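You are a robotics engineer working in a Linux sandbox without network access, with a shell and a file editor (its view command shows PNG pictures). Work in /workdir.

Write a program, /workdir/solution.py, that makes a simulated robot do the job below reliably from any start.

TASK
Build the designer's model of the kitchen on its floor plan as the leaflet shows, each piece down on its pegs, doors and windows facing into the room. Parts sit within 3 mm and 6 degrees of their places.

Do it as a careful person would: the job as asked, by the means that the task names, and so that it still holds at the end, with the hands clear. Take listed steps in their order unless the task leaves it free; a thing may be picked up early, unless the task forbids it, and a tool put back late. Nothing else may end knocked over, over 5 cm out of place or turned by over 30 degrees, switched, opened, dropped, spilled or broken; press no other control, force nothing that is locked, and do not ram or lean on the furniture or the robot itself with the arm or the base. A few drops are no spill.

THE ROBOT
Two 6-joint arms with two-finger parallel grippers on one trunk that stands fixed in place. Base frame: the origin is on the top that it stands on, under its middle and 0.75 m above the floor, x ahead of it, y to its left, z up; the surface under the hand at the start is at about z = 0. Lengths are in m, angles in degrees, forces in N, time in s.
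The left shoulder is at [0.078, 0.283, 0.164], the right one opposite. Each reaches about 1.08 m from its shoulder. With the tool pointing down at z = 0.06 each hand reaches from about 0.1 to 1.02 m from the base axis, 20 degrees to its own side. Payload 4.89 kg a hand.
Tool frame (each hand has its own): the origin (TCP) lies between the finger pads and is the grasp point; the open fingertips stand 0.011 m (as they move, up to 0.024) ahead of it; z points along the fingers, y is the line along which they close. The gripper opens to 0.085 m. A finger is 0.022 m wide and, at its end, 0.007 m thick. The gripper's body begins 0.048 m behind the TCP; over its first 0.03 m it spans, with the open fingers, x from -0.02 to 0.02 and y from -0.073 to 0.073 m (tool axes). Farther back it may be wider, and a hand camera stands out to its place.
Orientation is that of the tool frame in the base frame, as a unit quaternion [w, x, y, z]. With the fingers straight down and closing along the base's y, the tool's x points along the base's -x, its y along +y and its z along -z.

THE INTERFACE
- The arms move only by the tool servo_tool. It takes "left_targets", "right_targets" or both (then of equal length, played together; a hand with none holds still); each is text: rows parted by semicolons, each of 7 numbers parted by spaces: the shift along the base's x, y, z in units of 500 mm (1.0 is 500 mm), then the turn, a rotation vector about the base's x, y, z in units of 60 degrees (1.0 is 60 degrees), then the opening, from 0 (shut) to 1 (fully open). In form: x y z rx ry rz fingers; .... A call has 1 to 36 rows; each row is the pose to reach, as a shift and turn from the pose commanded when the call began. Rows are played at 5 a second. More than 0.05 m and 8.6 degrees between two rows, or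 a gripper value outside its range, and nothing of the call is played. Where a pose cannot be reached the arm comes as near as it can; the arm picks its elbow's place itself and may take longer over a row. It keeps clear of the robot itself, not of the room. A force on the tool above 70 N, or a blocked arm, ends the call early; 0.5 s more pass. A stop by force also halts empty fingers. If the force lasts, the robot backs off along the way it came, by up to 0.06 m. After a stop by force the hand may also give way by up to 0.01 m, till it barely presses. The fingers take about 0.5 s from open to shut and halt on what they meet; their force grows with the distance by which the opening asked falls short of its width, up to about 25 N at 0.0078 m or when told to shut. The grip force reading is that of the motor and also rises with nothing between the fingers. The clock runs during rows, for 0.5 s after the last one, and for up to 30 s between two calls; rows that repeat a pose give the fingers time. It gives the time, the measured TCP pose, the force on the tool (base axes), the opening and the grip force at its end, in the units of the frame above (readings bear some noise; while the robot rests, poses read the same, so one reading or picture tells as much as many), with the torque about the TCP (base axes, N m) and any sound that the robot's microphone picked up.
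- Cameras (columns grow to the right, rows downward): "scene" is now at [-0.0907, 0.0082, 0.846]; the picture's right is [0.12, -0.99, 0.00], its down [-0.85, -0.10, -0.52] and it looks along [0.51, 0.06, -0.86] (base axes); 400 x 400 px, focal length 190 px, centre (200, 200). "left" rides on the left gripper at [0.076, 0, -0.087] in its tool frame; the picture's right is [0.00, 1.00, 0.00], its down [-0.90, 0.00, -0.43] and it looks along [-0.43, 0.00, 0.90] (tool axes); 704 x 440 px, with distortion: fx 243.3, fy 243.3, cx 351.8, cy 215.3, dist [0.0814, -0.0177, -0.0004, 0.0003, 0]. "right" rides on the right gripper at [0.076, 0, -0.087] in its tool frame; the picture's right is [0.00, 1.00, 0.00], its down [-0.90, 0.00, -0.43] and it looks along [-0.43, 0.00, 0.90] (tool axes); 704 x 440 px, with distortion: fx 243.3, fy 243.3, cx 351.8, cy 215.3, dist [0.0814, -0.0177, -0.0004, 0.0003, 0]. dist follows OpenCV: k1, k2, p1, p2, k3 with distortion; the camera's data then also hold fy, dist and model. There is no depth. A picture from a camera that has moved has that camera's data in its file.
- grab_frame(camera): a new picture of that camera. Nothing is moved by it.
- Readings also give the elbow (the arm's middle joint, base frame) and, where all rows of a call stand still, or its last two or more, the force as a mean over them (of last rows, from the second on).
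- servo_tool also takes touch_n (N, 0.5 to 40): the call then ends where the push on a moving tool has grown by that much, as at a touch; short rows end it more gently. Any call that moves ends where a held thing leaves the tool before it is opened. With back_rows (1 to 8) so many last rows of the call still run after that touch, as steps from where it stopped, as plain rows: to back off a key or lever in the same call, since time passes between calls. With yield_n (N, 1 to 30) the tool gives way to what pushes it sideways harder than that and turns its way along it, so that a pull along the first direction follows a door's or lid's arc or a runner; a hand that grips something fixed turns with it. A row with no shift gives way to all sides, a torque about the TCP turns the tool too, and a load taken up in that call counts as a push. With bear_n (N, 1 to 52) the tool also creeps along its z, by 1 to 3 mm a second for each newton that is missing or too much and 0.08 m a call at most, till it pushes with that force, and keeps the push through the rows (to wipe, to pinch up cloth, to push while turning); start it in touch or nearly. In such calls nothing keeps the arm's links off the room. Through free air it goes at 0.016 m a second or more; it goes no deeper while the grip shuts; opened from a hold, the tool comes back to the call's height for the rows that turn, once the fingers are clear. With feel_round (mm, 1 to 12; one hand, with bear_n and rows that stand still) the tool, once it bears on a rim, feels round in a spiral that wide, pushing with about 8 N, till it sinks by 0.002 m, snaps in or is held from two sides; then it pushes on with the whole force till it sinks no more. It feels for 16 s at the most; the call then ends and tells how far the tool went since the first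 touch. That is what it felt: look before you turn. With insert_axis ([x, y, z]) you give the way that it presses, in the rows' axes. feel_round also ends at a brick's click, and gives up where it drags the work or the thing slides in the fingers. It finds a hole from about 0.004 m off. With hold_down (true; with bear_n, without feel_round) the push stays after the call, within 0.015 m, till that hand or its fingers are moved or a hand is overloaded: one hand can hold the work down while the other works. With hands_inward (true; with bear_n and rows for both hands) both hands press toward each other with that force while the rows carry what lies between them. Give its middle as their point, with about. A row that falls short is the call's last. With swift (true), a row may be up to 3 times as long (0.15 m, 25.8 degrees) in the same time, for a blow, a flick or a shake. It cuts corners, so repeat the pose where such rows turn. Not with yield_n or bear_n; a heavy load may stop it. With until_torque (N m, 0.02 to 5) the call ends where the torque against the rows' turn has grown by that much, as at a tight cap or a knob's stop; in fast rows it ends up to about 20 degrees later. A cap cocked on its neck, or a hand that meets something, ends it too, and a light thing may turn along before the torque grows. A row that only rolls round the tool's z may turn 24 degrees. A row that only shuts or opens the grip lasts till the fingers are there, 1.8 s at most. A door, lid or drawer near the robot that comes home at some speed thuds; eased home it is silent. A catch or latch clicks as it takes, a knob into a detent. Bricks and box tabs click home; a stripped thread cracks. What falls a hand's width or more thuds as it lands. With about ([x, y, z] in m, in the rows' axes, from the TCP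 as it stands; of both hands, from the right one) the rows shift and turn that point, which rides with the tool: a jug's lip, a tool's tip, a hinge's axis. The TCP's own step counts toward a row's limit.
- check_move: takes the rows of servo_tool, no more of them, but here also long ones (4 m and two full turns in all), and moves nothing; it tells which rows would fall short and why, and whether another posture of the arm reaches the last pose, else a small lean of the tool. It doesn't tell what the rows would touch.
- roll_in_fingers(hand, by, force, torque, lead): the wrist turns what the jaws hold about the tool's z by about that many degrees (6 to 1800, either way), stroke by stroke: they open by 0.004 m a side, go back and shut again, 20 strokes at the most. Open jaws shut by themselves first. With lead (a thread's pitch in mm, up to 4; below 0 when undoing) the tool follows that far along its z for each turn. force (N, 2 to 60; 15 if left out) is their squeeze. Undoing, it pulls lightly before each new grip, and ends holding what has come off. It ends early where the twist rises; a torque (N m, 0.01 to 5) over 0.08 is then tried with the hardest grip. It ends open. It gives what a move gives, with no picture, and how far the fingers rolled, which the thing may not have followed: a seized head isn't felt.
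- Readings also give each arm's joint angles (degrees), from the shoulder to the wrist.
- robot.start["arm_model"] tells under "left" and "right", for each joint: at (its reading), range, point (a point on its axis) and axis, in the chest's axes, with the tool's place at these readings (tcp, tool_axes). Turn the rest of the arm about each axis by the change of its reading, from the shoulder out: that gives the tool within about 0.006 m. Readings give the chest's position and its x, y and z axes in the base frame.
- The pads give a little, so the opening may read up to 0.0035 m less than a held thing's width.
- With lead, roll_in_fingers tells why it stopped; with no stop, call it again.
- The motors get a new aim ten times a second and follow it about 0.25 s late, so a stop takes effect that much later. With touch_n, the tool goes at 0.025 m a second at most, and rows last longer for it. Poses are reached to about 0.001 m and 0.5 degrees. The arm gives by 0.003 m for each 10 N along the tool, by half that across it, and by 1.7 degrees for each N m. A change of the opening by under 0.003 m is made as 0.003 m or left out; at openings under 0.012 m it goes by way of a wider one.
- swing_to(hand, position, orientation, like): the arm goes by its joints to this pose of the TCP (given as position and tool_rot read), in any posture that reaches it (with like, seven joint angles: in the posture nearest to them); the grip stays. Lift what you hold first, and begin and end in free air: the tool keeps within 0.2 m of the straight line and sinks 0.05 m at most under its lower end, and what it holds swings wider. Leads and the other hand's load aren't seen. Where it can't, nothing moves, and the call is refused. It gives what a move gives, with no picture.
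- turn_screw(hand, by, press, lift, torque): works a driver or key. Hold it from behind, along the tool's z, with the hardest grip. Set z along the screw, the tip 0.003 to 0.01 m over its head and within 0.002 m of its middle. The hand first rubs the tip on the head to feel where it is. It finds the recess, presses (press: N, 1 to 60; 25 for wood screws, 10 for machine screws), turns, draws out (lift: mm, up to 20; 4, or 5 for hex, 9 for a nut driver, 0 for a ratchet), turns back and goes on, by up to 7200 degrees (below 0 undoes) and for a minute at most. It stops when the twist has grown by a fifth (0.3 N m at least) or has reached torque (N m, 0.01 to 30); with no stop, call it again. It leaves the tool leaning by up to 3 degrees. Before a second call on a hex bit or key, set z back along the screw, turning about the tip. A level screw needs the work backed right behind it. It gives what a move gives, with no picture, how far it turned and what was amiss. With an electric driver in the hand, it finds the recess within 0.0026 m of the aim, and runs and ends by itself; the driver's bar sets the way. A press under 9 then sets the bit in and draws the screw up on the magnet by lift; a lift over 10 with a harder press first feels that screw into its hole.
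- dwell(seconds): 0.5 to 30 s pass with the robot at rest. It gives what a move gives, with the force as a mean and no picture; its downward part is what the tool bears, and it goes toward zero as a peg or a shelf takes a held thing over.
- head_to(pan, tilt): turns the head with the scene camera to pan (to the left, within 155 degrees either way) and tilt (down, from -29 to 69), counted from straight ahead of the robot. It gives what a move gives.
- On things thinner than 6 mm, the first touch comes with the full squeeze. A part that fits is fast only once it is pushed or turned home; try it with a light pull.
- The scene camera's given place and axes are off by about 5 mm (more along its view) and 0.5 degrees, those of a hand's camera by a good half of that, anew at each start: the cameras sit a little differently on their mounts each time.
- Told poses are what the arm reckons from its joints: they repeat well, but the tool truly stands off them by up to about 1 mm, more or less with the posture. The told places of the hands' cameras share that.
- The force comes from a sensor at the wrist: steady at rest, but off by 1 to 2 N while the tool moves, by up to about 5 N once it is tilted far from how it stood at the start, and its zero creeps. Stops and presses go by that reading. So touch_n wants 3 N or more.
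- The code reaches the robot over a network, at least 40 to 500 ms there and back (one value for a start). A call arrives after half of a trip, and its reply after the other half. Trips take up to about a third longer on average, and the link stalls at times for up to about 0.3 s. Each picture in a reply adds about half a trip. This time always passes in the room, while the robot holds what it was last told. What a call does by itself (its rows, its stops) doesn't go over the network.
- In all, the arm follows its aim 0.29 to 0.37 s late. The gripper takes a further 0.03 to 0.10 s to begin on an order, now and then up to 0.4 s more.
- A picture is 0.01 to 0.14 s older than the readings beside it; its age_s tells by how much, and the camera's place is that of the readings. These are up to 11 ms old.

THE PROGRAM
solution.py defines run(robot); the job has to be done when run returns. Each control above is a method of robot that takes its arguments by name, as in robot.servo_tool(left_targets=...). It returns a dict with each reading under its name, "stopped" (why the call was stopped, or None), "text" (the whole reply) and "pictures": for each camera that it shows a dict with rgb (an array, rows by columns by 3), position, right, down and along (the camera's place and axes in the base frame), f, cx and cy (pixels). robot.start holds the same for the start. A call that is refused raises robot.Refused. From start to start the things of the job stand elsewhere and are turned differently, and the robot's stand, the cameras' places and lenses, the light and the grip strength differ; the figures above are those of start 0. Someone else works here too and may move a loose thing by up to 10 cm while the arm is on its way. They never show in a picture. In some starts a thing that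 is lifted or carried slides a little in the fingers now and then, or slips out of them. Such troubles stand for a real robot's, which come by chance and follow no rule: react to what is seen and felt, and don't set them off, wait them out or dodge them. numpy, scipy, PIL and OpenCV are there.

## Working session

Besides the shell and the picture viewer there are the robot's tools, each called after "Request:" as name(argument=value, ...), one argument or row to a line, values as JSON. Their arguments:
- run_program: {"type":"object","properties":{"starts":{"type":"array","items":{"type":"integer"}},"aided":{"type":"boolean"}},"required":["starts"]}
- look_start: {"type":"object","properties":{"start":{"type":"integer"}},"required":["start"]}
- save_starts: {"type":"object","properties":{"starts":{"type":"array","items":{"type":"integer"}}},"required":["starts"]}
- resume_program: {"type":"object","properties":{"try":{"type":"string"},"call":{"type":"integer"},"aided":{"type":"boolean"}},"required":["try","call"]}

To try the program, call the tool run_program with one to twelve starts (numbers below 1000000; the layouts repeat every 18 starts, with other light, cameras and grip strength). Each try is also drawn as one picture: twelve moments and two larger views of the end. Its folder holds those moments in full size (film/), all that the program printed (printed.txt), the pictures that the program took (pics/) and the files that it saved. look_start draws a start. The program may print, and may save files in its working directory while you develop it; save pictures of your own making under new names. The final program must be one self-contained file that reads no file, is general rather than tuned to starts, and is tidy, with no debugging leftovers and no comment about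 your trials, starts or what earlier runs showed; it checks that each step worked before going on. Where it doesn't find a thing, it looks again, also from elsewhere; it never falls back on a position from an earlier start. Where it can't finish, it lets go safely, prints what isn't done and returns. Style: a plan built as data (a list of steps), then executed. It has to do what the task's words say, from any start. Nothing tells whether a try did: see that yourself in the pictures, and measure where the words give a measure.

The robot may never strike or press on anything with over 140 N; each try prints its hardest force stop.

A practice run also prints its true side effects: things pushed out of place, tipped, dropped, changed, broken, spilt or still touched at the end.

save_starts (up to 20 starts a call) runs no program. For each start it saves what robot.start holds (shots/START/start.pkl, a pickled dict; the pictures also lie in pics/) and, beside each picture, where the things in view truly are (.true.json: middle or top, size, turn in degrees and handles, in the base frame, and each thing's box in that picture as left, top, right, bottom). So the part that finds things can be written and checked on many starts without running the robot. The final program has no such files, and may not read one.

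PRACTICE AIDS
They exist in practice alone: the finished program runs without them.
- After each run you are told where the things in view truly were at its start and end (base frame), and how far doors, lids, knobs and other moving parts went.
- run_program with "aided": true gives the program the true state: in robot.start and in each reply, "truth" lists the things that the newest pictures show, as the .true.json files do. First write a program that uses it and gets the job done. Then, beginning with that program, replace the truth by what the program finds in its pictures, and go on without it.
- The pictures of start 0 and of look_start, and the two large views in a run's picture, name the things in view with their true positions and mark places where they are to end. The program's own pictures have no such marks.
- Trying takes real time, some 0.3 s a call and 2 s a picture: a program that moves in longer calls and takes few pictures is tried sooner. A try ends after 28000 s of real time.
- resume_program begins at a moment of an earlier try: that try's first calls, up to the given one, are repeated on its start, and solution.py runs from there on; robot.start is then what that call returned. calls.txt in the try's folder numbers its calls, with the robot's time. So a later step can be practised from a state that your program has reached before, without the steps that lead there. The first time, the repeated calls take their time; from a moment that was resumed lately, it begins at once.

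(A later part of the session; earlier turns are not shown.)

```bash
cd /workdir; wc -l dev/m_*.py dev/x_log.py solution.py; cat dev/build.sh; cat dev/show.sh; ls runs; ls dev
```

```text
   131 dev/m_arm.py
    65 dev/m_base.py
   110 dev/m_body.py
   146 dev/m_detect.py
   102 dev/m_face.py
   152 dev/m_find.py
    59 dev/m_floor.py
   145 dev/m_grip.py
   223 dev/m_hand.py
   142 dev/m_kit.py
    51 dev/m_move.py
   140 dev/m_plan.py
   186 dev/m_site.py
    93 dev/m_solid.py
   323 dev/m_view.py
   150 dev/m_work.py
   125 dev/x_log.py
  2343 solution.py
  4686 total
#!/bin/bash
# usage: build.sh [extra files]; concatenates the modules into solution.py
cd /workdir/dev
cat $(for m in base solid body view kit floor face detect arm plan grip site move find hand work; do [ -f m_$m.py ] && echo m_$m.py; done) "$@" > ../solution.py
python -c "import ast;ast.parse(open('/workdir/solution.py').read())"
#!/bin/bash
# usage: show.sh run_dir [from_time] [lines]: printed.txt without repeats
awk -v T=${2:-0} '{ if ($1+0>0) t=$1+0; if (t>=T && $0!=p) print substr($0,1,200); p=$0 }' /workdir/runs/$1/printed.txt | head -${3:-100}
002_start1
003_start0
004_start0
005_start0
006_start11
007_start0
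007_start1
007_start2
007_start3
007_start4
007_start5
007_start6
007_start7
007_start8
008_start10
008_start11
008_start12
008_start13
008_start14
008_start15
008_start16
008_start17
008_start9
009_start0
010_start0
012_start0
013_start0
014_start0
014_start10
015_start4
016_start4
017_start0
017_start1
017_start11
017_start12
017_start2
017_start5
P0.pkl
build.sh
cal.pkl
cand0.pkl
cand1.pkl
cand10.pkl
cand11.pkl
cand12.pkl
cand13.pkl
cand14.pkl
cand15.pkl
cand16.pkl
cand17.pkl
cand2.pkl
cand3.pkl
cand4.pkl
cand5.pkl
cand6.pkl
cand7.pkl
cand8.pkl
cand9.pkl
det0.pkl
det1.pkl
det10.pkl
det11.pkl
det12.pkl
det13.pkl
det14.pkl
det15.pkl
det16.pkl
det17.pkl
det2.pkl
det3.pkl
det4.pkl
det5.pkl
det6.pkl
det7.pkl
det8.pkl
det9.pkl
dry.py
dryall.sh
dv.py
ed.py
ex1.py
ex2.py
ex3.py
found0.pkl
found1.pkl
found10.pkl
found11.pkl
found12.pkl
found13.pkl
found14.pkl
found15.pkl
found16.pkl
found17.pkl
found2.pkl
found3.pkl
found4.pkl
found5.pkl
found6.pkl
found7.pkl
found8.pkl
found9.pkl
m_arm.py
m_base.py
m_body.py
m_detect.py
m_face.py
m_find.py
m_floor.py
m_grip.py
m_hand.py
m_kit.py
m_move.py
m_plan.py
m_site.py
m_solid.py
m_view.py
m_work.py
mlib.py
old
rp.py
show.sh
t1.py
t10.py
t11.py
t12.py
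t13.py
t14.py
t15.py
t16.py
t17.py
t18.py
t2.py
t20.py
t21.py
t22.py
t23.py
t24.py
t25.py
t26.py
t27.py
t28.py
t29.py
t3.py
t30.py
t31.py
t32.py
t33.py
t34.py
t35.py
t36.py
t37.py
t38.py
t39.py
t4.py
t40.py
t41.py
t42.py
t43.py
t44.py
t45.py
t46.py
t47.py
t48.py
t49.py
t5.py
t50.py
t51.py
t6.py
t7.py
t8.py
t9.py
util.py
x_cal.py
x_close.py
x_known.py
x_log.py
x_peg.py
x_peg2.py
x_post.py
x_survey.py
```

```bash
cd /workdir; dev/show.sh 017_start0 1240 90
```

```text
 1250   over 0.74 true-est None
 1258   lifted w12.0 F [-0.2,-1.0,-1.0] 0.86/0.87/49 slid [0.6,0.1,-0.9][-0.0,-0.0,-0.0] true None
 1263 STOPPED stopped in row 8 (right hand): the held thing left the tool; the commanded pose is now the measured one
At the balustrade: the balustrade has left the fingers.
 1280 detect [0.19,0.63,-0.4,0.04] missing [] [('windo', 76, '[0.467,-0.464,0.063]', '[0.0,0.0,1.0]'), ('balus', 71, '[0.425,-0.203,0.006]', '[0.0,1.0,0.0]'), ('balus', 61, '[0.425,-0.19,0.006]', '[0.
 1303 examine balustrade True 0.72 -> 0.68 [0.42,-0.2,0.01] true-est None
 1303 face balustrade True [5.64,5.98,6.8,7.47] looks 0
 1303 PICK balustrade right [0.42,-0.2,0.01] w52 o68 contact [2.0,3.0,26.0] lean 33 merit -0.22
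 1316   over 0.85 true-est None
 1323   lifted w52.0 F [-1.7,-0.1,1.2] 0.71/0.65/177 slid [-0.7,0.4,-0.1][-0.1,-0.0,-1.0] true None
 1323   set down [0.49,-0.23,0.05]
 1328 STOPPED stopped in row 5 (right hand): the held thing left the tool; the commanded pose is now the measured one
At the balustrade: the balustrade has left the fingers.
 1345 detect [0.21,0.65,-0.43,0.01] missing [] [('windo', 76, '[0.467,-0.464,0.063]', '[0.0,0.0,1.0]'), ('balus', 73, '[0.425,-0.207,0.004]', '[0.0,1.0,0.0]'), ('balus', 67, '[0.313,-0.091,0.029]', '[
 1345 face balustrade True [2.98,2.97,3.27,3.78] looks 0
 1345 PICK balustrade right [0.42,-0.21,0.0] w52 o68 contact [-33.0,3.0,26.0] lean 35 merit -0.86
 1363   over 0.93 true-est None
 1371   lifted w52.0 F [-1.7,-0.3,0.1] 0.70/0.61/184 slid [0.0,0.3,0.4][0.1,0.0,-0.2] true None
 1371   set down [0.49,-0.23,0.05]
 1388 STOPPED stopped in row 13 (right hand): the force on the tool changed by as much as was asked; the commanded pose now lies on th
 1409 examine balustrade False 0.93 -> 0.52 [0.48,-0.25,0.05] true-est None
 1426 detect [0.26,0.7,-0.47,-0.03] missing ['balustrade'] [('micro', 75, '[0.21,-0.349,0.008]', '[0.0,0.0,1.0]'), ('windo', 76, '[0.467,-0.464,0.063]', '[0.0,0.0,1.0]'), ('balus', 56, '[0.348,-0.134,
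 1446 examine balustrade False 0.57 -> 0.34 [0.35,-0.13,0.05] true-est None
 1465 examine balustrade False 0.51 -> 0.32 [0.35,-0.11,0.05] true-est None
 1491 detect [0.26,0.7,-0.47,-0.03] missing ['balustrade'] [('micro', 75, '[0.21,-0.349,0.008]', '[0.0,0.0,1.0]'), ('windo', 76, '[0.467,-0.464,0.063]', '[0.0,0.0,1.0]'), ('balus', 49, '[0.331,-0.076,
 1491 detect [-0.2,0.8,-0.66,0.66] missing ['balustrade'] [('micro', 75, '[0.21,-0.349,0.008]', '[0.0,0.0,1.0]'), ('windo', 76, '[0.467,-0.464,0.063]', '[0.0,0.0,1.0]'), ('balus', 48, '[0.346,-0.072,0
 1536 detect [-0.12,0.32,-0.32,0.12] missing [] [('windo', 76, '[0.467,-0.464,0.063]', '[0.0,0.0,1.0]'), ('balus', 65, '[-0.087,-0.069,0.026]', '[0.0,0.0,1.0]'), ('balus', 62, '[0.327,-0.019,0.028]', 
 1562 STOPPED stopped in row 2 (right hand): the force on the tool passed its limit at 74 N (the readings are from after the stop); th
At the balustrade: the right arm was stopped in row 2 (right hand): the force on the tool passed its limit at 74 N (the readings are from after the stop); the commanded pose is now the measured one.
At the balustrade: the right arm fell short.
 1609 STOPPED stopped in row 2 (right hand): the force on the tool passed its limit at 72 N (the readings are from after the stop); th
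At the balustrade: the right arm was stopped in row 2 (right hand): the force on the tool passed its limit at 72 N (the readings are from after the stop); the commanded pose is now the measured one.
 1632 STOPPED stopped in row 2 (right hand): the force on the tool passed its limit at 102 N (the readings are from after the stop); t
At the balustrade: the right arm was stopped in row 2 (right hand): the force on the tool passed its limit at 102 N (the readings are from after the stop); the commanded pose is now the measured one.
 1655 STOPPED stopped in row 2 (right hand): the force on the tool passed its limit at 105 N (the readings are from after the stop); t
At the balustrade: the right arm was stopped in row 2 (right hand): the force on the tool passed its limit at 105 N (the readings are from after the stop); the commanded pose is now the measured one.
 1678 STOPPED stopped in row 2 (right hand): the force on the tool passed its limit at 75 N (the readings are from after the stop); th
At the balustrade: the right arm was stopped in row 2 (right hand): the force on the tool passed its limit at 75 N (the readings are from after the stop); the commanded pose is now the measured one.
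 1678 FAILED the balustrade isn't in its place
 1701 STOPPED stopped in row 2 (right hand): the force on the tool passed its limit at 80 N (the readings are from after the stop); th
At the island top: the right arm was stopped in row 2 (right hand): the force on the tool passed its limit at 80 N (the readings are from after the stop); the commanded pose is now the measured one.
 1724 STOPPED stopped in row 2 (right hand): the force on the tool passed its limit at 83 N (the readings are from after the stop); th
At the island top: the right arm was stopped in row 2 (right hand): the force on the tool passed its limit at 83 N (the readings are from after the stop); the commanded pose is now the measured one.
 1747 STOPPED stopped in row 2 (right hand): the force on the tool passed its limit at 85 N (the readings are from after the stop); th
At the island top: the right arm was stopped in row 2 (right hand): the force on the tool passed its limit at 85 N (the readings are from after the stop); the commanded pose is now the measured one.
 1770 STOPPED stopped in row 2 (right hand): the force on the tool passed its limit at 80 N (the readings are from after the stop); th
At the island top: the right arm was stopped in row 2 (right hand): the force on the tool passed its limit at 80 N (the readings are from after the stop); the commanded pose is now the measured one.
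 1790 STOPPED stopped in row 5 (right hand): the force on the tool passed its limit at 70 N (the readings are from after the stop); th
At the island top: the right arm was stopped in row 5 (right hand): the force on the tool passed its limit at 70 N (the readings are from after the stop); the commanded pose is now the measured one.
 1811 STOPPED stopped in row 2 (right hand): the force on the tool passed its limit at 84 N (the readings are from after the stop); th
At the island top: the right arm was stopped in row 2 (right hand): the force on the tool passed its limit at 84 N (the readings are from after the stop); the commanded pose is now the measured one.
 1834 STOPPED stopped in row 2 (right hand): the force on the tool passed its limit at 98 N (the readings are from after the stop); th
At the island top: the right arm was stopped in row 2 (right hand): the force on the tool passed its limit at 98 N (the readings are from after the stop); the commanded pose is now the measured one.
At the island top: the right arm fell short.
 1880 FAILED the island top isn't in its place
At the sink counter: the right arm fell short.
 2087 FAILED the sink counter isn't in its place
At the pedal bin: the right arm fell short.
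 2294 FAILED the pedal bin isn't in its place
At the arch: the right arm fell short.
 2499 FAILED the arch isn't in its place
At the hutch wall: the right arm fell short.
 2705 FAILED the hutch wall isn't in its place
At the patio door wall: the right arm fell short.
 2911 FAILED the patio door wall isn't in its place
At the window wall: the right arm fell short.
 3118 FAILED the window wall isn't in its place
 3151   stands fridge cupboard True 0.82/0.83/242 [0.3,0.4,-0.1][-0.7,-0.3,-0.0] looks 0 true [0.9,-0.6,0.0] 0
 3151   stands china cupboard True 1.00/1.00/43 [-1.0,0.0,1.5][0.0,-0.3,0.0] looks 0 true [0.3,0.6,0.5] 0
 3151   stands crown molding True 0.70/0.71/211 [-0.3,-0.1,0.6][0.1,0.7,-0.2] looks 0 true [-0.2,-0.3,0.0] -180
 3183 examine balustrade False 0.66 -> 0.16 [-0.09,-0.07,0.03] true-est None
 3204 examine balustrade False 0.62 -> 0.52 [0.33,-0.02,0.03] true-est None
 3242 examine balustrade False 0.61 -> 0.52 [0.33,0.01,0.03] true-est None
 3271 examine balustrade False 0.56 -> 0.28 [-0.06,-0.16,0.03] true-est None
 3289 examine balustrade False 0.54 -> 0.42 [0.3,-0.03,0.05] true-est None
 3306 examine balustrade False 0.50 -> 0.24 [-0.08,-0.13,0.01] true-est None
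 3327 detect [0.26,0.7,-0.47,-0.03] missing [] [('windo', 83, '[0.468,-0.466,0.063]', '[0.0,0.0,1.0]'), ('balus', 80, '[0.48,-0.253,0.053]', '[1.0,0.0,0.0]'), ('balus', 62, '[0.48,-0.252,0.053]', '[-1
Not in place: balustrade, island top, sink counter, pedal bin, microwave, arch, hutch wall, patio door wall, window wall.
 3341 end cpu 426 pics 276
```

```bash
cd /workdir/dev; cat m_base.py m_solid.py m_body.py m_kit.py
```

```text
import contextlib
import functools
import heapq
import itertools
from dataclasses import dataclass, field

import cv2
import numpy as np
from scipy import ndimage
from scipy.spatial.transform import Rotation

# ----------------------------------------------------------------------------
# Geometry.  A pose is a 4 x 4 matrix; lengths are in m and angles in degrees.
# ----------------------------------------------------------------------------

MM = 0.001
X, Y, Z = np.eye(3)


def turn(rotvec):
    return Rotation.from_rotvec(np.radians(rotvec)).as_matrix()


def rotvec_of(matrix):
    return np.degrees(Rotation.from_matrix(matrix[:3, :3]).as_rotvec())


def pose(position=(0, 0, 0), axes=np.eye(3)):
    result = np.eye(4)
    result[:3, :3], result[:3, 3] = axes, position
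    return result


def flat_pose(x, y, z, yaw):
    return pose((x, y, z), turn(yaw * Z))


def inv(frame):
    return pose(-frame[:3, :3].T @ frame[:3, 3], frame[:3, :3].T)


def apply(frame, points):
    return np.asarray(points) @ frame[:3, :3].T + frame[:3, 3]


def shifted(frame, shift):
    return pose(frame[:3, 3] + shift, frame[:3, :3])


def yaw_of(frame):
    return np.degrees(np.arctan2(frame[1, 0], frame[0, 0]))


def wrap(angle):
    return (angle + 180) % 360 - 180


def unit(vectors):
    return vectors / np.maximum(np.linalg.norm(vectors, axis=-1, keepdims=True), 1e-12)


def spaced(start, end, step):
    """Points from start to end, at most a step apart."""
    start, end = np.asarray(start, float), np.asarray(end, float)
    return np.linspace(start, end, int(np.ceil(np.linalg.norm(end - start) / step)) + 1)


class Boxes:
    """A set of turned boxes: their middles, axes and half sizes."""

    def __init__(self, middles=(), axes=(), halves=()):
        self.middles = np.reshape(middles, (-1, 3))
        self.axes = np.reshape(axes, (-1, 3, 3))
        self.halves = np.reshape(halves, (-1, 3))

    @classmethod
    def spanning(cls, *spans):
        """Boxes from (x0, x1, y0, y1, z0, z1), given in mm."""
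        ends = np.reshape(spans, (-1, 3, 2)) * MM
        return cls(ends.mean(2), [np.eye(3)] * len(ends), np.ptp(ends, axis=2) / 2)

    def __len__(self):
        return len(self.middles)

    def __add__(self, other):
        return Boxes(*(np.concatenate([getattr(self, name), getattr(other, name)])
                       for name in ("middles", "axes", "halves")))

    def __getitem__(self, index):
        return Boxes(self.middles[index], self.axes[index], self.halves[index])

    def at(self, frame):
        return Boxes(apply(frame, self.middles), frame[:3, :3] @ self.axes, self.halves)

    def grown(self, margin):
        return Boxes(self.middles, self.axes, self.halves + margin)

    def widened(self, margin):
        """The boxes grown sideways only."""
        return Boxes(self.middles, self.axes, self.halves + margin * np.sqrt(np.maximum(1 - self.axes[:, 2] ** 2, 0)))

    def corners(self):
        signs = np.array(list(itertools.product((-1, 1), repeat=3)))
        return self.middles[:, None] + (signs * self.halves[:, None]) @ self.axes.transpose(0, 2, 1)

    def distances(self, points):
        """Distance of each point from each box, as boxes by points."""
        local = (np.reshape(points, (1, -1, 3)) - self.middles[:, None]) @ self.axes
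        return np.linalg.norm(np.maximum(np.abs(local) - self.halves[:, None], 0), axis=2)

    def hide(self, eye, points):
        """Which of the points lie behind or inside a box, as seen from the eye."""
        origin = (eye - self.middles)[:, None] @ self.axes
        ways = (points - eye) @ self.axes + 1e-12
        near = (-np.sign(ways) * self.halves[:, None] - origin) / ways
        far = (np.sign(ways) * self.halves[:, None] - origin) / ways
        enter, leave = near.max(2), far.min(2)
        return ((enter < leave) & (enter < 1) & (leave > 0)).any(0)

    def gap(self, other, enough=0.05):
        """The least gap to the other boxes, below zero where they overlap."""
        if not len(self) or not len(other):
            return enough
        reach = np.linalg.norm(self.halves, axis=1)
        theirs, mine = np.nonzero(other.distances(self.middles) - reach < enough)
        if not len(mine):
            return enough
        first, second = self.axes[mine].transpose(0, 2, 1), other.axes[theirs].transpose(0, 2, 1)
        crossed = unit(np.cross(first[:, :, None], second[:, None]).reshape(-1, 9, 3))
        ways = np.concatenate([first, second, crossed], axis=1)
        apart = np.abs(ways @ (other.middles[theirs] - self.middles[mine])[:, :, None])
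        apart -= np.abs(ways @ self.axes[mine]) @ self.halves[mine][:, :, None]
        apart -= np.abs(ways @ other.axes[theirs]) @ other.halves[theirs][:, :, None]
        apart[np.linalg.norm(ways, axis=2) < 0.5] = -np.inf
        return min(enough, apart.max(axis=1).min())


@dataclass
class Balls:
    """A set of balls, which stands for the round links of an arm."""
    middles: np.ndarray
    radii: np.ndarray

    def __add__(self, other):
        return Balls(np.vstack([self.middles, other.middles]), np.r_[self.radii, other.radii])

    def gap(self, other):
        if isinstance(other, Boxes):
            return (other.distances(self.middles) - self.radii).min(initial=1.0)
        apart = np.linalg.norm(self.middles[:, None] - other.middles, axis=2)
        return (apart - self.radii[:, None] - other.radii).min()

    def hide(self, eye, points):
        ways, offsets = unit(points - eye), self.middles - eye
        along = ways @ offsets.T
        aside = (offsets ** 2).sum(1) - along ** 2
        before = along < np.linalg.norm(points - eye, axis=1)[:, None]
        return ((aside < self.radii ** 2) & (along > 0) & before).any(1)


# ----------------------------------------------------------------------------
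# The robot's shape
# ----------------------------------------------------------------------------

DOWN = np.diag([-1.0, 1.0, -1.0])
FULL_OPENING = 0.085
WRIST_BEHIND_TCP, WRIST_ASIDE, WRIST_LINK = 0.242, 0.134, 0.1
UPPER_ARM, FOREARM = 0.425, 0.392
CAMERA_AT = np.array([0.076, 0, -0.087])
HEAD_POST = Boxes.spanning((-160, 35, -45, 45, 0, 60), (-160, -25, -14, 14, 0, 900))


def tool_pose(position, yaw, lean=(0, 0, 0)):
    """The tool pointing down, turned by yaw and then leaned by a rotation vector."""
    return pose(position, turn(lean) @ turn(yaw * Z) @ DOWN)


def fingertip_reach(width):
    """How far the fingertips stand ahead of the TCP at an opening."""
    return np.sqrt(0.0571 ** 2 - (0.0376 - (FULL_OPENING - width) / 2) ** 2) - 0.0323


@functools.lru_cache(maxsize=None)
def hand_boxes(width_mm):
    """The gripper in the tool frame: the two pads first, the camera and its stalk last."""
    half, tip = width_mm / 2, fingertip_reach(width_mm * MM) / MM
    knee = (59, -62 - 0.58 * half)
    bars = [((half + 3.5, tip - 34.5), (half + 3.5, tip - 3.5), 7, 22),
            ((half + 10, tip - 40), (half + 10, tip - 9), 6, 15),
            ((half + 8, tip - 43), (half + 24.5, tip - 52), 13, 28),
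            ((half + 7.5, tip - 44), (12.7, -79), 12, 39),
            ((half + 24.5, tip - 52), knee, 13, 28),
            (knee, (30, -86), 14, 20)]
    boxes = Boxes()
    for start, end, thickness, breadth in bars:
        for side in (1, -1):
            ends = np.array([(0, side * y, z) for y, z in (start, end)]) * MM
            way = unit(ends[1] - ends[0])
            size = breadth * MM, thickness * MM, np.linalg.norm(ends[1] - ends[0]) + thickness * MM
            boxes += Boxes(ends.mean(0), np.column_stack([X, np.cross(way, X), way]), np.divide(size, 2))
    return boxes + Boxes.spanning((-15, 15, -22, 22, -104, -49), (-15, 15, -42, 42, -104, -66),
                                  (-38, 38, -38, 38, -160, -102), (-58, -37, -17, 17, -123, -82),
                                  (37, 66, -4, 4, -126, -104), (62, 97, -12, 12, -118, -81))


def hand_at(tool, width):
    return hand_boxes(round(width / MM)).at(tool)


@dataclass
class Posture:
    """How an arm stands for a tool pose: its plane's heading, its wrist's turn and its links."""
    heading: float
    twist: float
    foot: Balls
    upper: Balls
    fore: Balls
    wrist: Balls

    @property
    def moving(self):
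        return self.upper + self.fore + self.wrist

    @property
    def links(self):
        return self.foot + self.moving


def tubes(*parts):
    """Balls along tubes, each given by its two ends and its radius."""
    chains = [spaced(start, end, 0.5 * radius) for start, end, radius in parts]
    return Balls(np.vstack(chains), np.repeat([part[2] for part in parts], [len(chain) for chain in chains]))


def posture_for(shoulder, tool):
    """The elbow-up posture that reaches a tool pose, or None."""
    inward = -np.sign(shoulder[1])
    along = tool[:3, 2]
    wrist = tool[:3, 3] - WRIST_BEHIND_TCP * along
    offset = wrist - shoulder
    radius = np.hypot(*offset[:2])
    if radius < WRIST_ASIDE + 0.01:
        return None
    heading = np.arctan2(offset[1], offset[0]) - inward * np.arcsin(WRIST_ASIDE / radius)
    ahead = np.array([np.cos(heading), np.sin(heading), 0])
    across = np.cross(Z, ahead)
    aside = inward * across
    hinge = unit(np.cross(along, across))
    twist = np.degrees(np.arctan2(np.cross(hinge, tool[:3, 0]) @ along, -hinge @ tool[:3, 0]))
    fore_end = wrist - WRIST_LINK * hinge - WRIST_ASIDE * aside
    chord = fore_end - shoulder
    length = np.linalg.norm(chord)
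    if not 0.123 < length < UPPER_ARM + FOREARM - 0.01:
        return None
    part = (length ** 2 + UPPER_ARM ** 2 - FOREARM ** 2) / (2 * length)
    elbow = (shoulder + part * unit(chord)
             + np.sqrt(UPPER_ARM ** 2 - part ** 2) * np.cross(unit(chord), across))
    foot = tubes((shoulder * [1, 1, -0.2], shoulder * [1, 1, -0.15], 0.082),
                 (shoulder * [1, 1, 0.2], shoulder + 0.02 * Z, 0.062))
    upper = tubes((shoulder, shoulder + 0.165 * aside, 0.062),
                  (shoulder + 0.138 * aside, elbow + 0.138 * aside, 0.055),
                  (elbow + 0.165 * aside, elbow + 0.01 * aside, 0.062))
    fore_part = elbow + 0.64 * (fore_end - elbow)
    outer = tubes((fore_part, fore_end, 0.043),
                  (fore_end - 0.02 * aside, fore_end + WRIST_ASIDE * aside, 0.043),
                  (wrist - (WRIST_LINK + 0.03) * hinge, wrist, 0.043),
                  (wrist - 0.03 * along, wrist + 0.08 * along, 0.043))
    return Posture(np.degrees(heading), twist, foot, upper, tubes((elbow, fore_part, 0.043)), outer)


# ----------------------------------------------------------------------------
# The kit and the plan, in mm.  The floor plan's frame lies under the plate's middle, with x to the
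# right and y to the back wall; a piece's frame lies under its middle and, once built, has those axes.
# ----------------------------------------------------------------------------

PLATE_SPAN, PLATE_TOP, PEG = (-178, 178, -131, 131), 20, 6
NEAR, RIGHT, LEFT = (0, -1, 0), (1, 0, 0), (-1, 0, 0)


def pair(x, y, about=(0, 0)):
    return (about[0] - x, about[1] - y), (about[0] + x, about[1] + y)


def peg_boxes(places, height):
    return Boxes.spanning(*[(x - 2, x + 2, y - 2, y + 2, height, height + PEG) for x, y in places])


def spots(columns, rows, width, height):
    """Marks of one size on a face, as seen from outside: to the right of its middle line, and up."""
    return tuple((x, y, width, height) for x in columns for y in rows)


@dataclass(frozen=True, eq=False)
class Kind:
    """A kind of piece."""
    name: str
    size: tuple
    holes: tuple
    pegs: tuple = ()
    front: tuple = None      # the side with doors or windows
    marks: tuple = ()        # the dark knobs, seams and panes on that side
    parts: tuple = ()        # its blocks, if it is more than one plain block
    fittings: tuple = ()     # what else stands out from it
    lopsided: bool = False   # it has no front, but its pegs or blocks tell one end from the other
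    speckled: bool = None    # whether it is, where that alone tells it from another kind
    round: bool = False
    racked: bool = False     # it comes standing on a peg strip

    def half(self):
        return np.multiply(self.size, MM / 2)

    def middle(self):
        return self.half * Z

    def hole_points(self):
        return np.array([(x, y, 0) for x, y in self.holes]) * MM

    def blocks(self):
        x, y, z = self.size
        return Boxes.spanning(*(self.parts or [(-x / 2, x / 2, -y / 2, y / 2, 0, z)]))

    def solid(self):
        return self.blocks + peg_boxes(self.pegs, self.size[2]) + Boxes.spanning(*self.fittings)

    def outline(self):
        if self.round:
            return Outline.of_drum(self.half[0], (self.size[2] - 1) * MM)
        return Outline.of_blocks(self.blocks, self.solid)

    @property
    def free_turns(self):
        """The turns about its upright axis that leave it the same."""
        return range(0, 360, 30) if self.round else (0,) if self.front or self.lopsided else (0, 180)


CHEST = Kind("drawer chest", (79, 33, 50), pair(25, 0), pair(25, 0, (0, 7.5)), NEAR,
             spots((-19.7, 19.7), (12, 26.3, 40.6), 8, 2))
FRIDGE = Kind("fridge", (50, 42, 98), pair(14, 0), pair(14, 0), NEAR, ((-14, 60.5, 10, 16), (-4, 51, 1, 94)))
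NICHE = Kind("beadboard niche", (79, 18, 27), pair(25, 0), pair(25, 0), NEAR,
             spots(range(-36, 37, 4), (13.5,), 0.5, 27))
CUPBOARD = Kind("fridge cupboard", (50, 42, 32), pair(14, 0), (), NEAR, spots((-4, 4), (5.7,), 2, 2) + ((0, 16, 0.3, 30),))
PANTRY = Kind("pantry", (27, 33, 125), pair(0, 8), ((0, 0),), NEAR, spots((0,), (43.5, 55.5), 2, 2))
CHINA = Kind("china cupboard", (79, 22, 47), pair(25, 0, (0, 2)), (), NEAR,
             spots((-29.6, -9.9, 9.9, 29.6), (23.5,), 13.5, 40))
CROWN = Kind("crown molding", (136, 33, 12), pair(54.5, 0), speckled=False)
KNEE_WALL = Kind("knee wall", (106, 20, 58), pair(35, 0), pair(35, 0))
ISLAND_BASE = Kind("island base", (48, 118, 43), pair(0, 40), pair(0, 40), RIGHT,
                   spots((-38.7, 0, 38.7), (36.6,), 6.5, 2) + spots((-38.7, 0, 38.7), (27.5,), 2, 2))
SINK_UNIT = Kind("sink unit", (32, 133, 41), pair(0, 45), pair(0, 45), RIGHT,
                 spots((-49.8, -16.6, 16.6, 49.8), (34.8,), 6, 2) + spots((-49.8, -16.6, 16.6, 49.8), (25.7,), 2, 2))
BALUSTRADE = Kind("balustrade", (106, 12, 52), pair(35, 0), lopsided=True,
                  parts=((-41, 53, -6, 6, 43, 51.5), (-53, 53, -7, 7, 0, 9.5), (-53, -41, -6, 6, 9.5, 58)),
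                  fittings=((-41, 52, -2, 2, 9.5, 43),))
ISLAND_TOP = Kind("island top", (55, 126, 10), pair(0, 40))
COUNTER = Kind("sink counter", (34, 135, 10), pair(0, 45), pair(0, 7, (-2, 48)), lopsided=True, speckled=True,
               fittings=((-15, -1, -2, 2, 10, 24),))
BIN = Kind("pedal bin", (16, 16, 23), ((0, 0),), round=True)
MICROWAVE = Kind("microwave", (20, 28, 17), pair(0, 7), (), RIGHT,
                 spots((-13.2, 6, 13.2), (8.5,), 1.6, 17) + spots((0,), (1, 16), 28, 2))
ARCH = Kind("arch", (116, 12, 140), pair(48, 0), racked=True,
            parts=((-58, 58, -6, 6, 113, 140), (-58, -38, -6, 6, 0, 113), (38, 58, -6, 6, 0, 113)),
            fittings=((-38, 38, -5.5, 5.5, 100, 113),))
HUTCH_WALL = Kind("hutch wall", (224, 12, 140), pair(85, 0), racked=True)
PATIO_WALL = Kind("patio door wall", (12, 236, 125), pair(0, 90), (), LEFT, spots((-27, 27), (56.5,), 50, 99), racked=True)
WINDOW_WALL = Kind("window wall", (12, 236, 110), pair(0, 90), (), RIGHT, spots((-75.5, -45.5, -15.5), (80,), 26, 32),
                   racked=True)


@dataclass(frozen=True, eq=False)
class Step:
    """Put a piece of a kind down on its pegs, with its frame at a point of the floor plan's frame."""
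    kind: Kind
    at: tuple

    @property
    def pose(self):
        return pose(np.multiply(self.at, MM))

    @property
    def footprint(self):
        (x, y, _), (width, depth, _) = self.at, self.kind.size
        return x - width / 2, x + width / 2, y - depth / 2, y + depth / 2


PLAN = [
    # leaflet step 2
    Step(CHEST, (89.4, 95.3, 20)), Step(FRIDGE, (-6, 90.8, 20)),
    # leaflet step 3
    Step(NICHE, (89.4, 102.8, 70)), Step(CUPBOARD, (-6, 90.8, 118)),
    # leaflet step 4
    Step(PANTRY, (35, 95.3, 20)), Step(CHINA, (89.4, 100.8, 97)), Step(PANTRY, (143.9, 95.3, 20)),
    # leaflet step 5
    Step(CROWN, (89.4, 95.3, 145)),
    # leaflet step 6
    Step(KNEE_WALL, (104.6, -109, 20)), Step(ISLAND_BASE, (-32.8, -55.2, 20)), Step(SINK_UNIT, (-140.6, -51.2, 20)),
    # leaflet step 7
    Step(BALUSTRADE, (104.6, -109, 78)), Step(ISLAND_TOP, (-32.8, -55.2, 63)), Step(COUNTER, (-140.6, -51.2, 61)),
    # leaflet step 8
    Step(BIN, (-139.8, 61.8, 20)), Step(MICROWAVE, (-142.6, -3.2, 71)),
    # leaflet step 9
    Step(ARCH, (-113.3, 119, 20)), Step(HUTCH_WALL, (59.3, 119, 20)),
    # leaflet step 10
    Step(PATIO_WALL, (165.1, -6, 20)), Step(WINDOW_WALL, (-165.1, -6, 20)),
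]
```

```bash
cd /workdir/dev; cat m_arm.py m_plan.py m_move.py
```

```text
# ----------------------------------------------------------------------------
# An arm: its moves and its camera
# ----------------------------------------------------------------------------

ROW_SHIFT, ROW_TURN, MOST_ROWS, ROWS_A_SECOND = 0.045, 8.0, 36, 5
TOUCH = 5.0
PARKS = ((0.44, 0.42, 0.32), (0.46, 0.3, 0.38), (0.34, 0.64, 0.3), (0.44, 0.2, 0.43))


class Trouble(Exception):
    """A step went wrong in a way that a fresh look may mend."""


class Arm:
    def __init__(self, robot, side):
        self.robot, self.side, self.reading = robot, side, robot.start
        self.shoulder = np.add(robot.start["chest position"], robot.start["arm_model"][side]["point"][0])
        self.inward = -np.sign(self.shoulder[1])
        self.aim, self.opening = self.tool, FULL_OPENING
        self.mount = np.zeros(6)
        self.parks = [tool_pose((x, -self.inward * y, z), 0) for x, y, z in PARKS]
        self.other = self.load = None

    @property
    def tool(self):
        w, x, y, z = self.reading[f"{self.side}_tool_rot"]
        return pose(self.reading[f"{self.side}_position"], Rotation.from_quat([x, y, z, w]).as_matrix())

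    @property
    def width(self):
        return self.reading[f"{self.side}_width"]

    @property
    def force(self):
        return np.array(self.reading[f"{self.side}_contact_force"])

    @property
    def cargo(self):
        """The solid of what the hand holds, in the tool's frame."""
        return self.load.piece.kind.solid.at(self.load.hold) if self.load else Boxes()

    @property
    def dropped(self):
        """Whether the fingers have lost their load."""
        return self.load is not None and self.width < self.load.transfer.grip.width / 2

    def posture(self, tool):
        return posture_for(self.shoulder, tool)

    def body(self, tool=None):
        """The hand and the links at a tool pose, or as they stand now."""
        tool = self.tool if tool is None else tool
        return hand_at(tool, self.width), self.posture(tool).links

    def yaw_and_lean(self, tool):
        """A tool pose as tool_pose takes it, with the yaw counted as the wrist winds."""
        axis = np.cross(-Z, tool[:3, 2])
        lean = unit(axis) * np.degrees(np.arctan2(np.linalg.norm(axis), -tool[2, 2]))
        posture = self.posture(tool)
        about = posture.heading + posture.twist
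        return about + wrap(yaw_of(turn(-lean) @ tool[:3, :3] @ DOWN) - about), lean

    def between(self, start, end, shift, angle, eased=False):
        """The poses from start to end in steps of at most that shift and angle."""
        (yaw, lean), (end_yaw, end_lean) = self.yaw_and_lean(start), self.yaw_and_lean(end)
        way = end[:3, 3] - start[:3, 3]
        swing = np.hypot(end_yaw - yaw, np.linalg.norm(end_lean - lean))
        count = int(np.ceil(max(np.linalg.norm(way) / shift, swing / angle, 1)))
        paces = np.r_[0.35, 0.7, np.ones(max(count - 2, 0)), 0.7, 0.35] if eased and count > 1 else np.ones(count)
        return [tool_pose(start[:3, 3] + part * way, yaw + part * (end_yaw - yaw), lean + part * (end_lean - lean))
                for part in np.cumsum(paces) / paces.sum()]

    def targets(self, poses):
        rows = [np.r_[(row[:3, 3] - self.aim[:3, 3]) / 0.5, rotvec_of(row @ inv(self.aim)) / 60,
                      self.opening / FULL_OPENING] for row in poses]
        return {f"{self.side}_targets": "; ".join(" ".join(f"{value:.6f}" for value in row) for row in rows)}

    def falls_short(self, end):
        """Whether the robot says that it can't go straight to a pose."""
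        poses = self.between(self.aim, end, ROW_SHIFT / 2, ROW_TURN)
        return "fall short" in self.robot.check_move(**self.targets(poses))["text"]

    def play(self, poses, **options):
        """Play poses as rows; returns why the robot stopped short, or None."""
        while poses:
            turns = [np.linalg.norm(rotvec_of(b @ inv(a))) for a, b in zip([self.aim] + poses, poses)]
            count = min(MOST_ROWS, np.searchsorted(np.cumsum(turns), 170))
            self.reading = self.robot.servo_tool(**self.targets(poses[:count]), **options)
            self.aim, poses = self.tool if self.reading["stopped"] else poses[count - 1], poses[count:]
            if self.dropped:
                raise Trouble(f"the {self.load.piece.kind.name} has left the fingers")
            if self.reading["stopped"]:
                return self.reading["stopped"]
        return None

    def move(self, end, pace=1.0, **options):
        """Go straight to a pose through free air.

        The rows count from the commanded pose, which is never told: aim follows it, and is drawn
        toward the readings so that their steady offset drops out but not their scatter.
        """
        for _ in range(2):
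            poses = self.between(self.aim, end, pace * ROW_SHIFT, pace * ROW_TURN, eased=True)
            stopped = self.play(poses + [end], **options)
            if stopped:
                raise Trouble(f"the {self.side} arm was {stopped}")
            miss = inv(end) @ self.tool
            if np.linalg.norm(miss[:3, 3]) < 2 * MM and np.linalg.norm(rotvec_of(miss)) < 1:
                self.aim = nudged(end, 0.35 * np.r_[miss[:3, 3], rotvec_of(miss)])
                return
            self.aim = self.tool
        raise Trouble(f"the {self.side} arm fell short")

    def creep(self, end, speed):
        """Go straight to a pose at a speed in m/s, and stop at a touch."""
        self.move(end, speed / ROWS_A_SECOND / ROW_SHIFT, touch_n=TOUCH)

    def line_up(self, end, pace):
        """Go over a pose without changing height."""
        self.move(shifted(end, (self.aim[2, 3] - end[2, 3]) * Z), pace)

    def set_opening(self, opening):
        self.opening = np.clip(opening, 0, FULL_OPENING)
        self.play([self.aim] * 2)

    def look(self):
        picture = self.robot.grab_frame(camera=self.side)["pictures"][self.side]
        hand, links = self.body()
        return View(picture, self.mount, [hand[:-2].grown(MM), links, *self.other.body()])


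# ----------------------------------------------------------------------------
# Room to move in: clear poses, ways and places to look from
# ----------------------------------------------------------------------------

BOUNDS = Boxes.spanning((-1000, 1500, -1000, 1000, -100, 0), (-1000, 1500, -1000, -770, 0, 1500),
                        (-1000, 1500, 770, 1000, 0, 1500), (1000, 1500, -1000, 1000, 0, 1500))
TRAVEL_GAP, TIGHT_GAP, LINK_GAP, SELF_GAP, SPARE_GAP = np.array([14, 1, 4, 22, 8]) * MM
SAFE_HEIGHT, HIGHEST = 0.21, 0.46
FINGER_SWEEP = Boxes.spanning((-11, 11, -25, 25, -30, 25), (-11, 11, -42, 42, -30, 20))
SIGHTS = unit(np.array([(-0.33, 0, 1), (-0.12, 0.55, 1), (-0.12, -0.55, 1), (0.05, 0, 1)]))


class Room:
    """What one arm has to keep clear of, with a load (in the tool's frame) and at a width, or at any width."""

    def __init__(self, arm, things, other_tool=None, load=Boxes(), width=None):
        self.arm, self.things, self.load = arm, things + BOUNDS, load
        self.hand = FINGER_SWEEP + hand_at(pose(), FULL_OPENING) if width is None else hand_at(pose(), width)
        self.other_hand, self.other_links = arm.other.body(other_tool)

    def reaches(self, tool, spare=0.0):
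        """Whether the arm reaches a pose without its links coming near anything, itself included."""
        posture = self.arm.posture(tool)
        if posture is None or abs(posture.twist) > 170:
            return False
        moving, inner = posture.moving, posture.foot + posture.upper
        hand, load = self.hand.at(tool), self.load.at(tool)
        return (min(inner.gap(posture.wrist), inner.gap(hand)) > SELF_GAP + spare
                and moving.gap(self.things) > LINK_GAP + spare
                and min(moving.gap(self.other_links), moving.gap(self.other_hand), self.other_links.gap(hand),
                        (hand + load).gap(self.other_hand)) > SELF_GAP + spare
                and (inner + self.other_links).gap(load) > TIGHT_GAP)

    def clear(self, tool, gap=TRAVEL_GAP, load_gap=None):
        """Whether the arm reaches a pose and its hand and load leave a gap to everything there."""
        load_gap = gap if load_gap is None else load_gap
        return (self.hand.at(tool).gap(self.things, gap) >= gap
                and self.load.at(tool).gap(self.things, abs(load_gap)) >= load_gap and self.reaches(tool))

    def passable(self, start, end, gap=TRAVEL_GAP, load_gap=None):
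        if self.arm.posture(start) is None or self.arm.posture(end) is None:
            return False
        poses = self.arm.between(start, end, 12 * MM, 5)
        if not all(self.clear(poses[k], gap, load_gap) for k in np.argsort(np.arange(len(poses)) % 5, kind="stable")):
            return False
        twists = [self.arm.posture(tool).twist for tool in [start] + poses]
        return np.abs(np.diff(twists)).max() < 30

    def above(self, tool):
        """The first pose straight above a pose at which the hand and its load are well clear of all things."""
        while tool[2, 3] < HIGHEST and (self.hand + self.load).at(tool).gap(self.things, TRAVEL_GAP) < TRAVEL_GAP:
            tool = shifted(tool, 4 * MM * Z)
        return tool

    def plain_way(self, start, goal, lowest):
        """Straight to a goal, or up, across as low as is clear, and down; or None."""
        if min(start[2, 3], goal[2, 3]) >= lowest - MM and self.clear(start) and self.passable(start, goal):
            return [goal]
        for height in np.arange(max(start[2, 3], goal[2, 3], lowest), HIGHEST, 15 * MM):
            first, last = (shifted(end, (height - end[2, 3]) * Z) for end in (start, goal))
            if self.clear(first) and self.clear(last) and self.passable(first, last):
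                upright = all(self.passable(*leg, TIGHT_GAP, -TIGHT_GAP) for leg in ((start, first), (goal, last)))
                return [first, last, goal] if upright else None
        return None

    def escape(self, start):
        """Small steps from a tight corner till the hand gets straight to the open space before the arm; or None."""
        start = self.above(start)
        if not self.reaches(start):
            return None
        yaw, lean = self.arm.yaw_and_lean(start)
        first, steps = np.r_[start[:3, 3], yaw, lean[:2]], np.array([0.025, 0.025, 0.025, 15, 10, 10])
        hub = np.array([0.36, -0.27 * self.arm.inward, 0.33, np.clip(self.arm.posture(start).twist, -150, 150), 0, 0])
        queue, ways = [(0, (0,) * 6, ())], {(): [start]}
        for _ in range(1200):
            _, node, parent = heapq.heappop(queue)
            at = first + steps * node
            tool = tool_pose(at[:3], at[3], (*at[4:], 0))
            if node not in ways and self.passable(ways[parent][-1], tool):
                ways[node] = ways[parent] + [tool]
                if self.passable(tool, tool_pose(hub[:3], hub[3])):
                    return ways[node] + [tool_pose(hub[:3], hub[3])]
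                for move in (*np.eye(6, dtype=int), *-np.eye(6, dtype=int)):
                    left = np.linalg.norm(((at - hub) / steps + move) * [1, 1, 1, 0.4, 0.4, 0.4])
                    heapq.heappush(queue, (left, tuple(node + move), node))
            if not queue:
                break
        return None

    def way(self, start, goal, lowest=0.0):
        """The corners of a clear way to a goal, or None."""
        if not self.reaches(goal):
            return None
        corners = self.plain_way(start, goal, lowest)
        if corners is None:
            out, back = self.escape(start), self.escape(goal)
            if not (out and back and self.passable(out[-1], back[-1])):
                return None
            rest, corners = out[1:] + back[::-1], out[:1]
            while rest:
                skip = next((k for k in range(len(rest) - 1, 0, -1) if self.passable(corners[-1], rest[k])), 0)
                corners, rest = corners + [rest[skip]], rest[skip + 1:]
            corners.append(goal)
        return [corner for corner, before in zip(corners, [start] + corners) if not np.allclose(corner, before, atol=0.2 * MM)]

    def vantages(self, points, normals, blockers, distances, earlier, headroom=0.0):
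        """Clear tool poses, with the hand above a height, for a picture of points that face along normals.

        The best comes first; places near the eyes of earlier pictures count for less.
        """
        target, start, options = points.mean(0), self.arm.aim, []
        start_yaw, _ = self.arm.yaw_and_lean(start)
        for distance, height, bearing in itertools.product(distances, (35, 48, 62, 78), range(0, 360, 20)):
            eye = target + distance * turn(bearing * Z) @ turn(-height * Y) @ X
            rays = points - eye
            worth = np.maximum(-(rays * normals).sum(1), 0) / np.linalg.norm(rays, axis=1) ** 3 * ~blockers.hide(eye, points)
            for former in earlier:
                worth *= np.clip(np.linalg.norm(unit(eye - target) - unit(former - target)), 0.05, 1)
            for sight in SIGHTS if worth.any() else ():
                tool = tool_seeing(eye, target, sight)
                if self.arm.posture(tool) is not None:
                    x, y, z = (rays @ tool[:3, :3]).T
                    framed = (np.abs(y) < 1.2 * z) & (-0.75 * z < x) & (x < 0.27 * z)
                    yaw, lean = self.arm.yaw_and_lean(tool)
                    effort = abs(yaw - start_yaw) / 900 + np.linalg.norm(lean) / 200 + np.linalg.norm(tool[:3, 3] - start[:3, 3]) / 2
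                    options.append((worth @ framed / (1 + effort), tool))
        return (tool for merit, tool in sorted(options, key=lambda option: -option[0])
                if merit > 0 and self.hand.at(tool).corners()[..., 2].min() > headroom
                and self.clear(tool, 20 * MM) and self.reaches(tool, SPARE_GAP))


def tool_seeing(eye, target, sight):
    """The least leaning tool pose whose camera, at the eye, has the target along a line of the tool's frame."""
    wanted, level = unit(target - eye), DOWN @ sight
    yaw = np.degrees(np.arctan2(wanted[1], wanted[0]) - np.arctan2(level[1], level[0]))
    level = turn(yaw * Z) @ level
    tool = tool_pose((0, 0, 0), yaw, unit(np.cross(level, wanted)) * np.degrees(np.arccos(min(1, level @ wanted))))
    return shifted(tool, eye - tool[:3, :3] @ CAMERA_AT)


# ----------------------------------------------------------------------------
# Getting about with two arms
# ----------------------------------------------------------------------------

CARRY_PACE = 0.6


class Mover:
    def __init__(self, robot):
        self.robot, self.site = robot, None
        self.arms = right, left = Arm(robot, "right"), Arm(robot, "left")
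        right.other, left.other = left, right

    def room(self, arm, other_tool=None):
        """An arm's room, with the other arm at a pose or as it stands."""
        things = self.site.things() + arm.other.cargo.at(arm.other.tool if other_tool is None else other_tool)
        return Room(arm, things, other_tool, arm.cargo, arm.width if arm.load else None)

    def way(self, arm, goal):
        """A low way for a load, or one above all pieces for an empty hand; or None."""
        return self.room(arm).way(arm.aim, goal, 0 if arm.load else SAFE_HEIGHT)

    def go(self, arm, goal):
        if np.allclose(arm.aim, goal, atol=MM):
            return
        way = self.way(arm, goal)
        if way is None:
            raise Trouble(f"the {arm.side} arm finds no way")
        for corner in way:
            arm.move(corner, CARRY_PACE if arm.load else 1)

    def rise(self, arm):
        """Go straight up till the hand and its load are clear of all things."""
        end = self.room(arm).above(arm.aim)
        if end[2, 3] > arm.aim[2, 3]:
            arm.move(end, 0.2 if arm.load else 0.4)

    def make_way(self, arm, park):
        """Send the other arm to a park; this one draws back first if it is in the way."""
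        other = arm.other
        if np.linalg.norm(other.aim[:3, 3] - park[:3, 3]) > 0.01:
            if not arm.load and self.way(other, park) is None:
                self.go(arm, arm.parks[0])
            self.go(other, park)

    def gets_to(self, arm, goal, park):
        """Whether an empty hand would find a way to a goal once the other arm is at a park."""
        room = self.room(arm, park)
        return room.way(arm.aim if room.reaches(arm.aim) else arm.parks[0], goal, SAFE_HEIGHT) is not None
```

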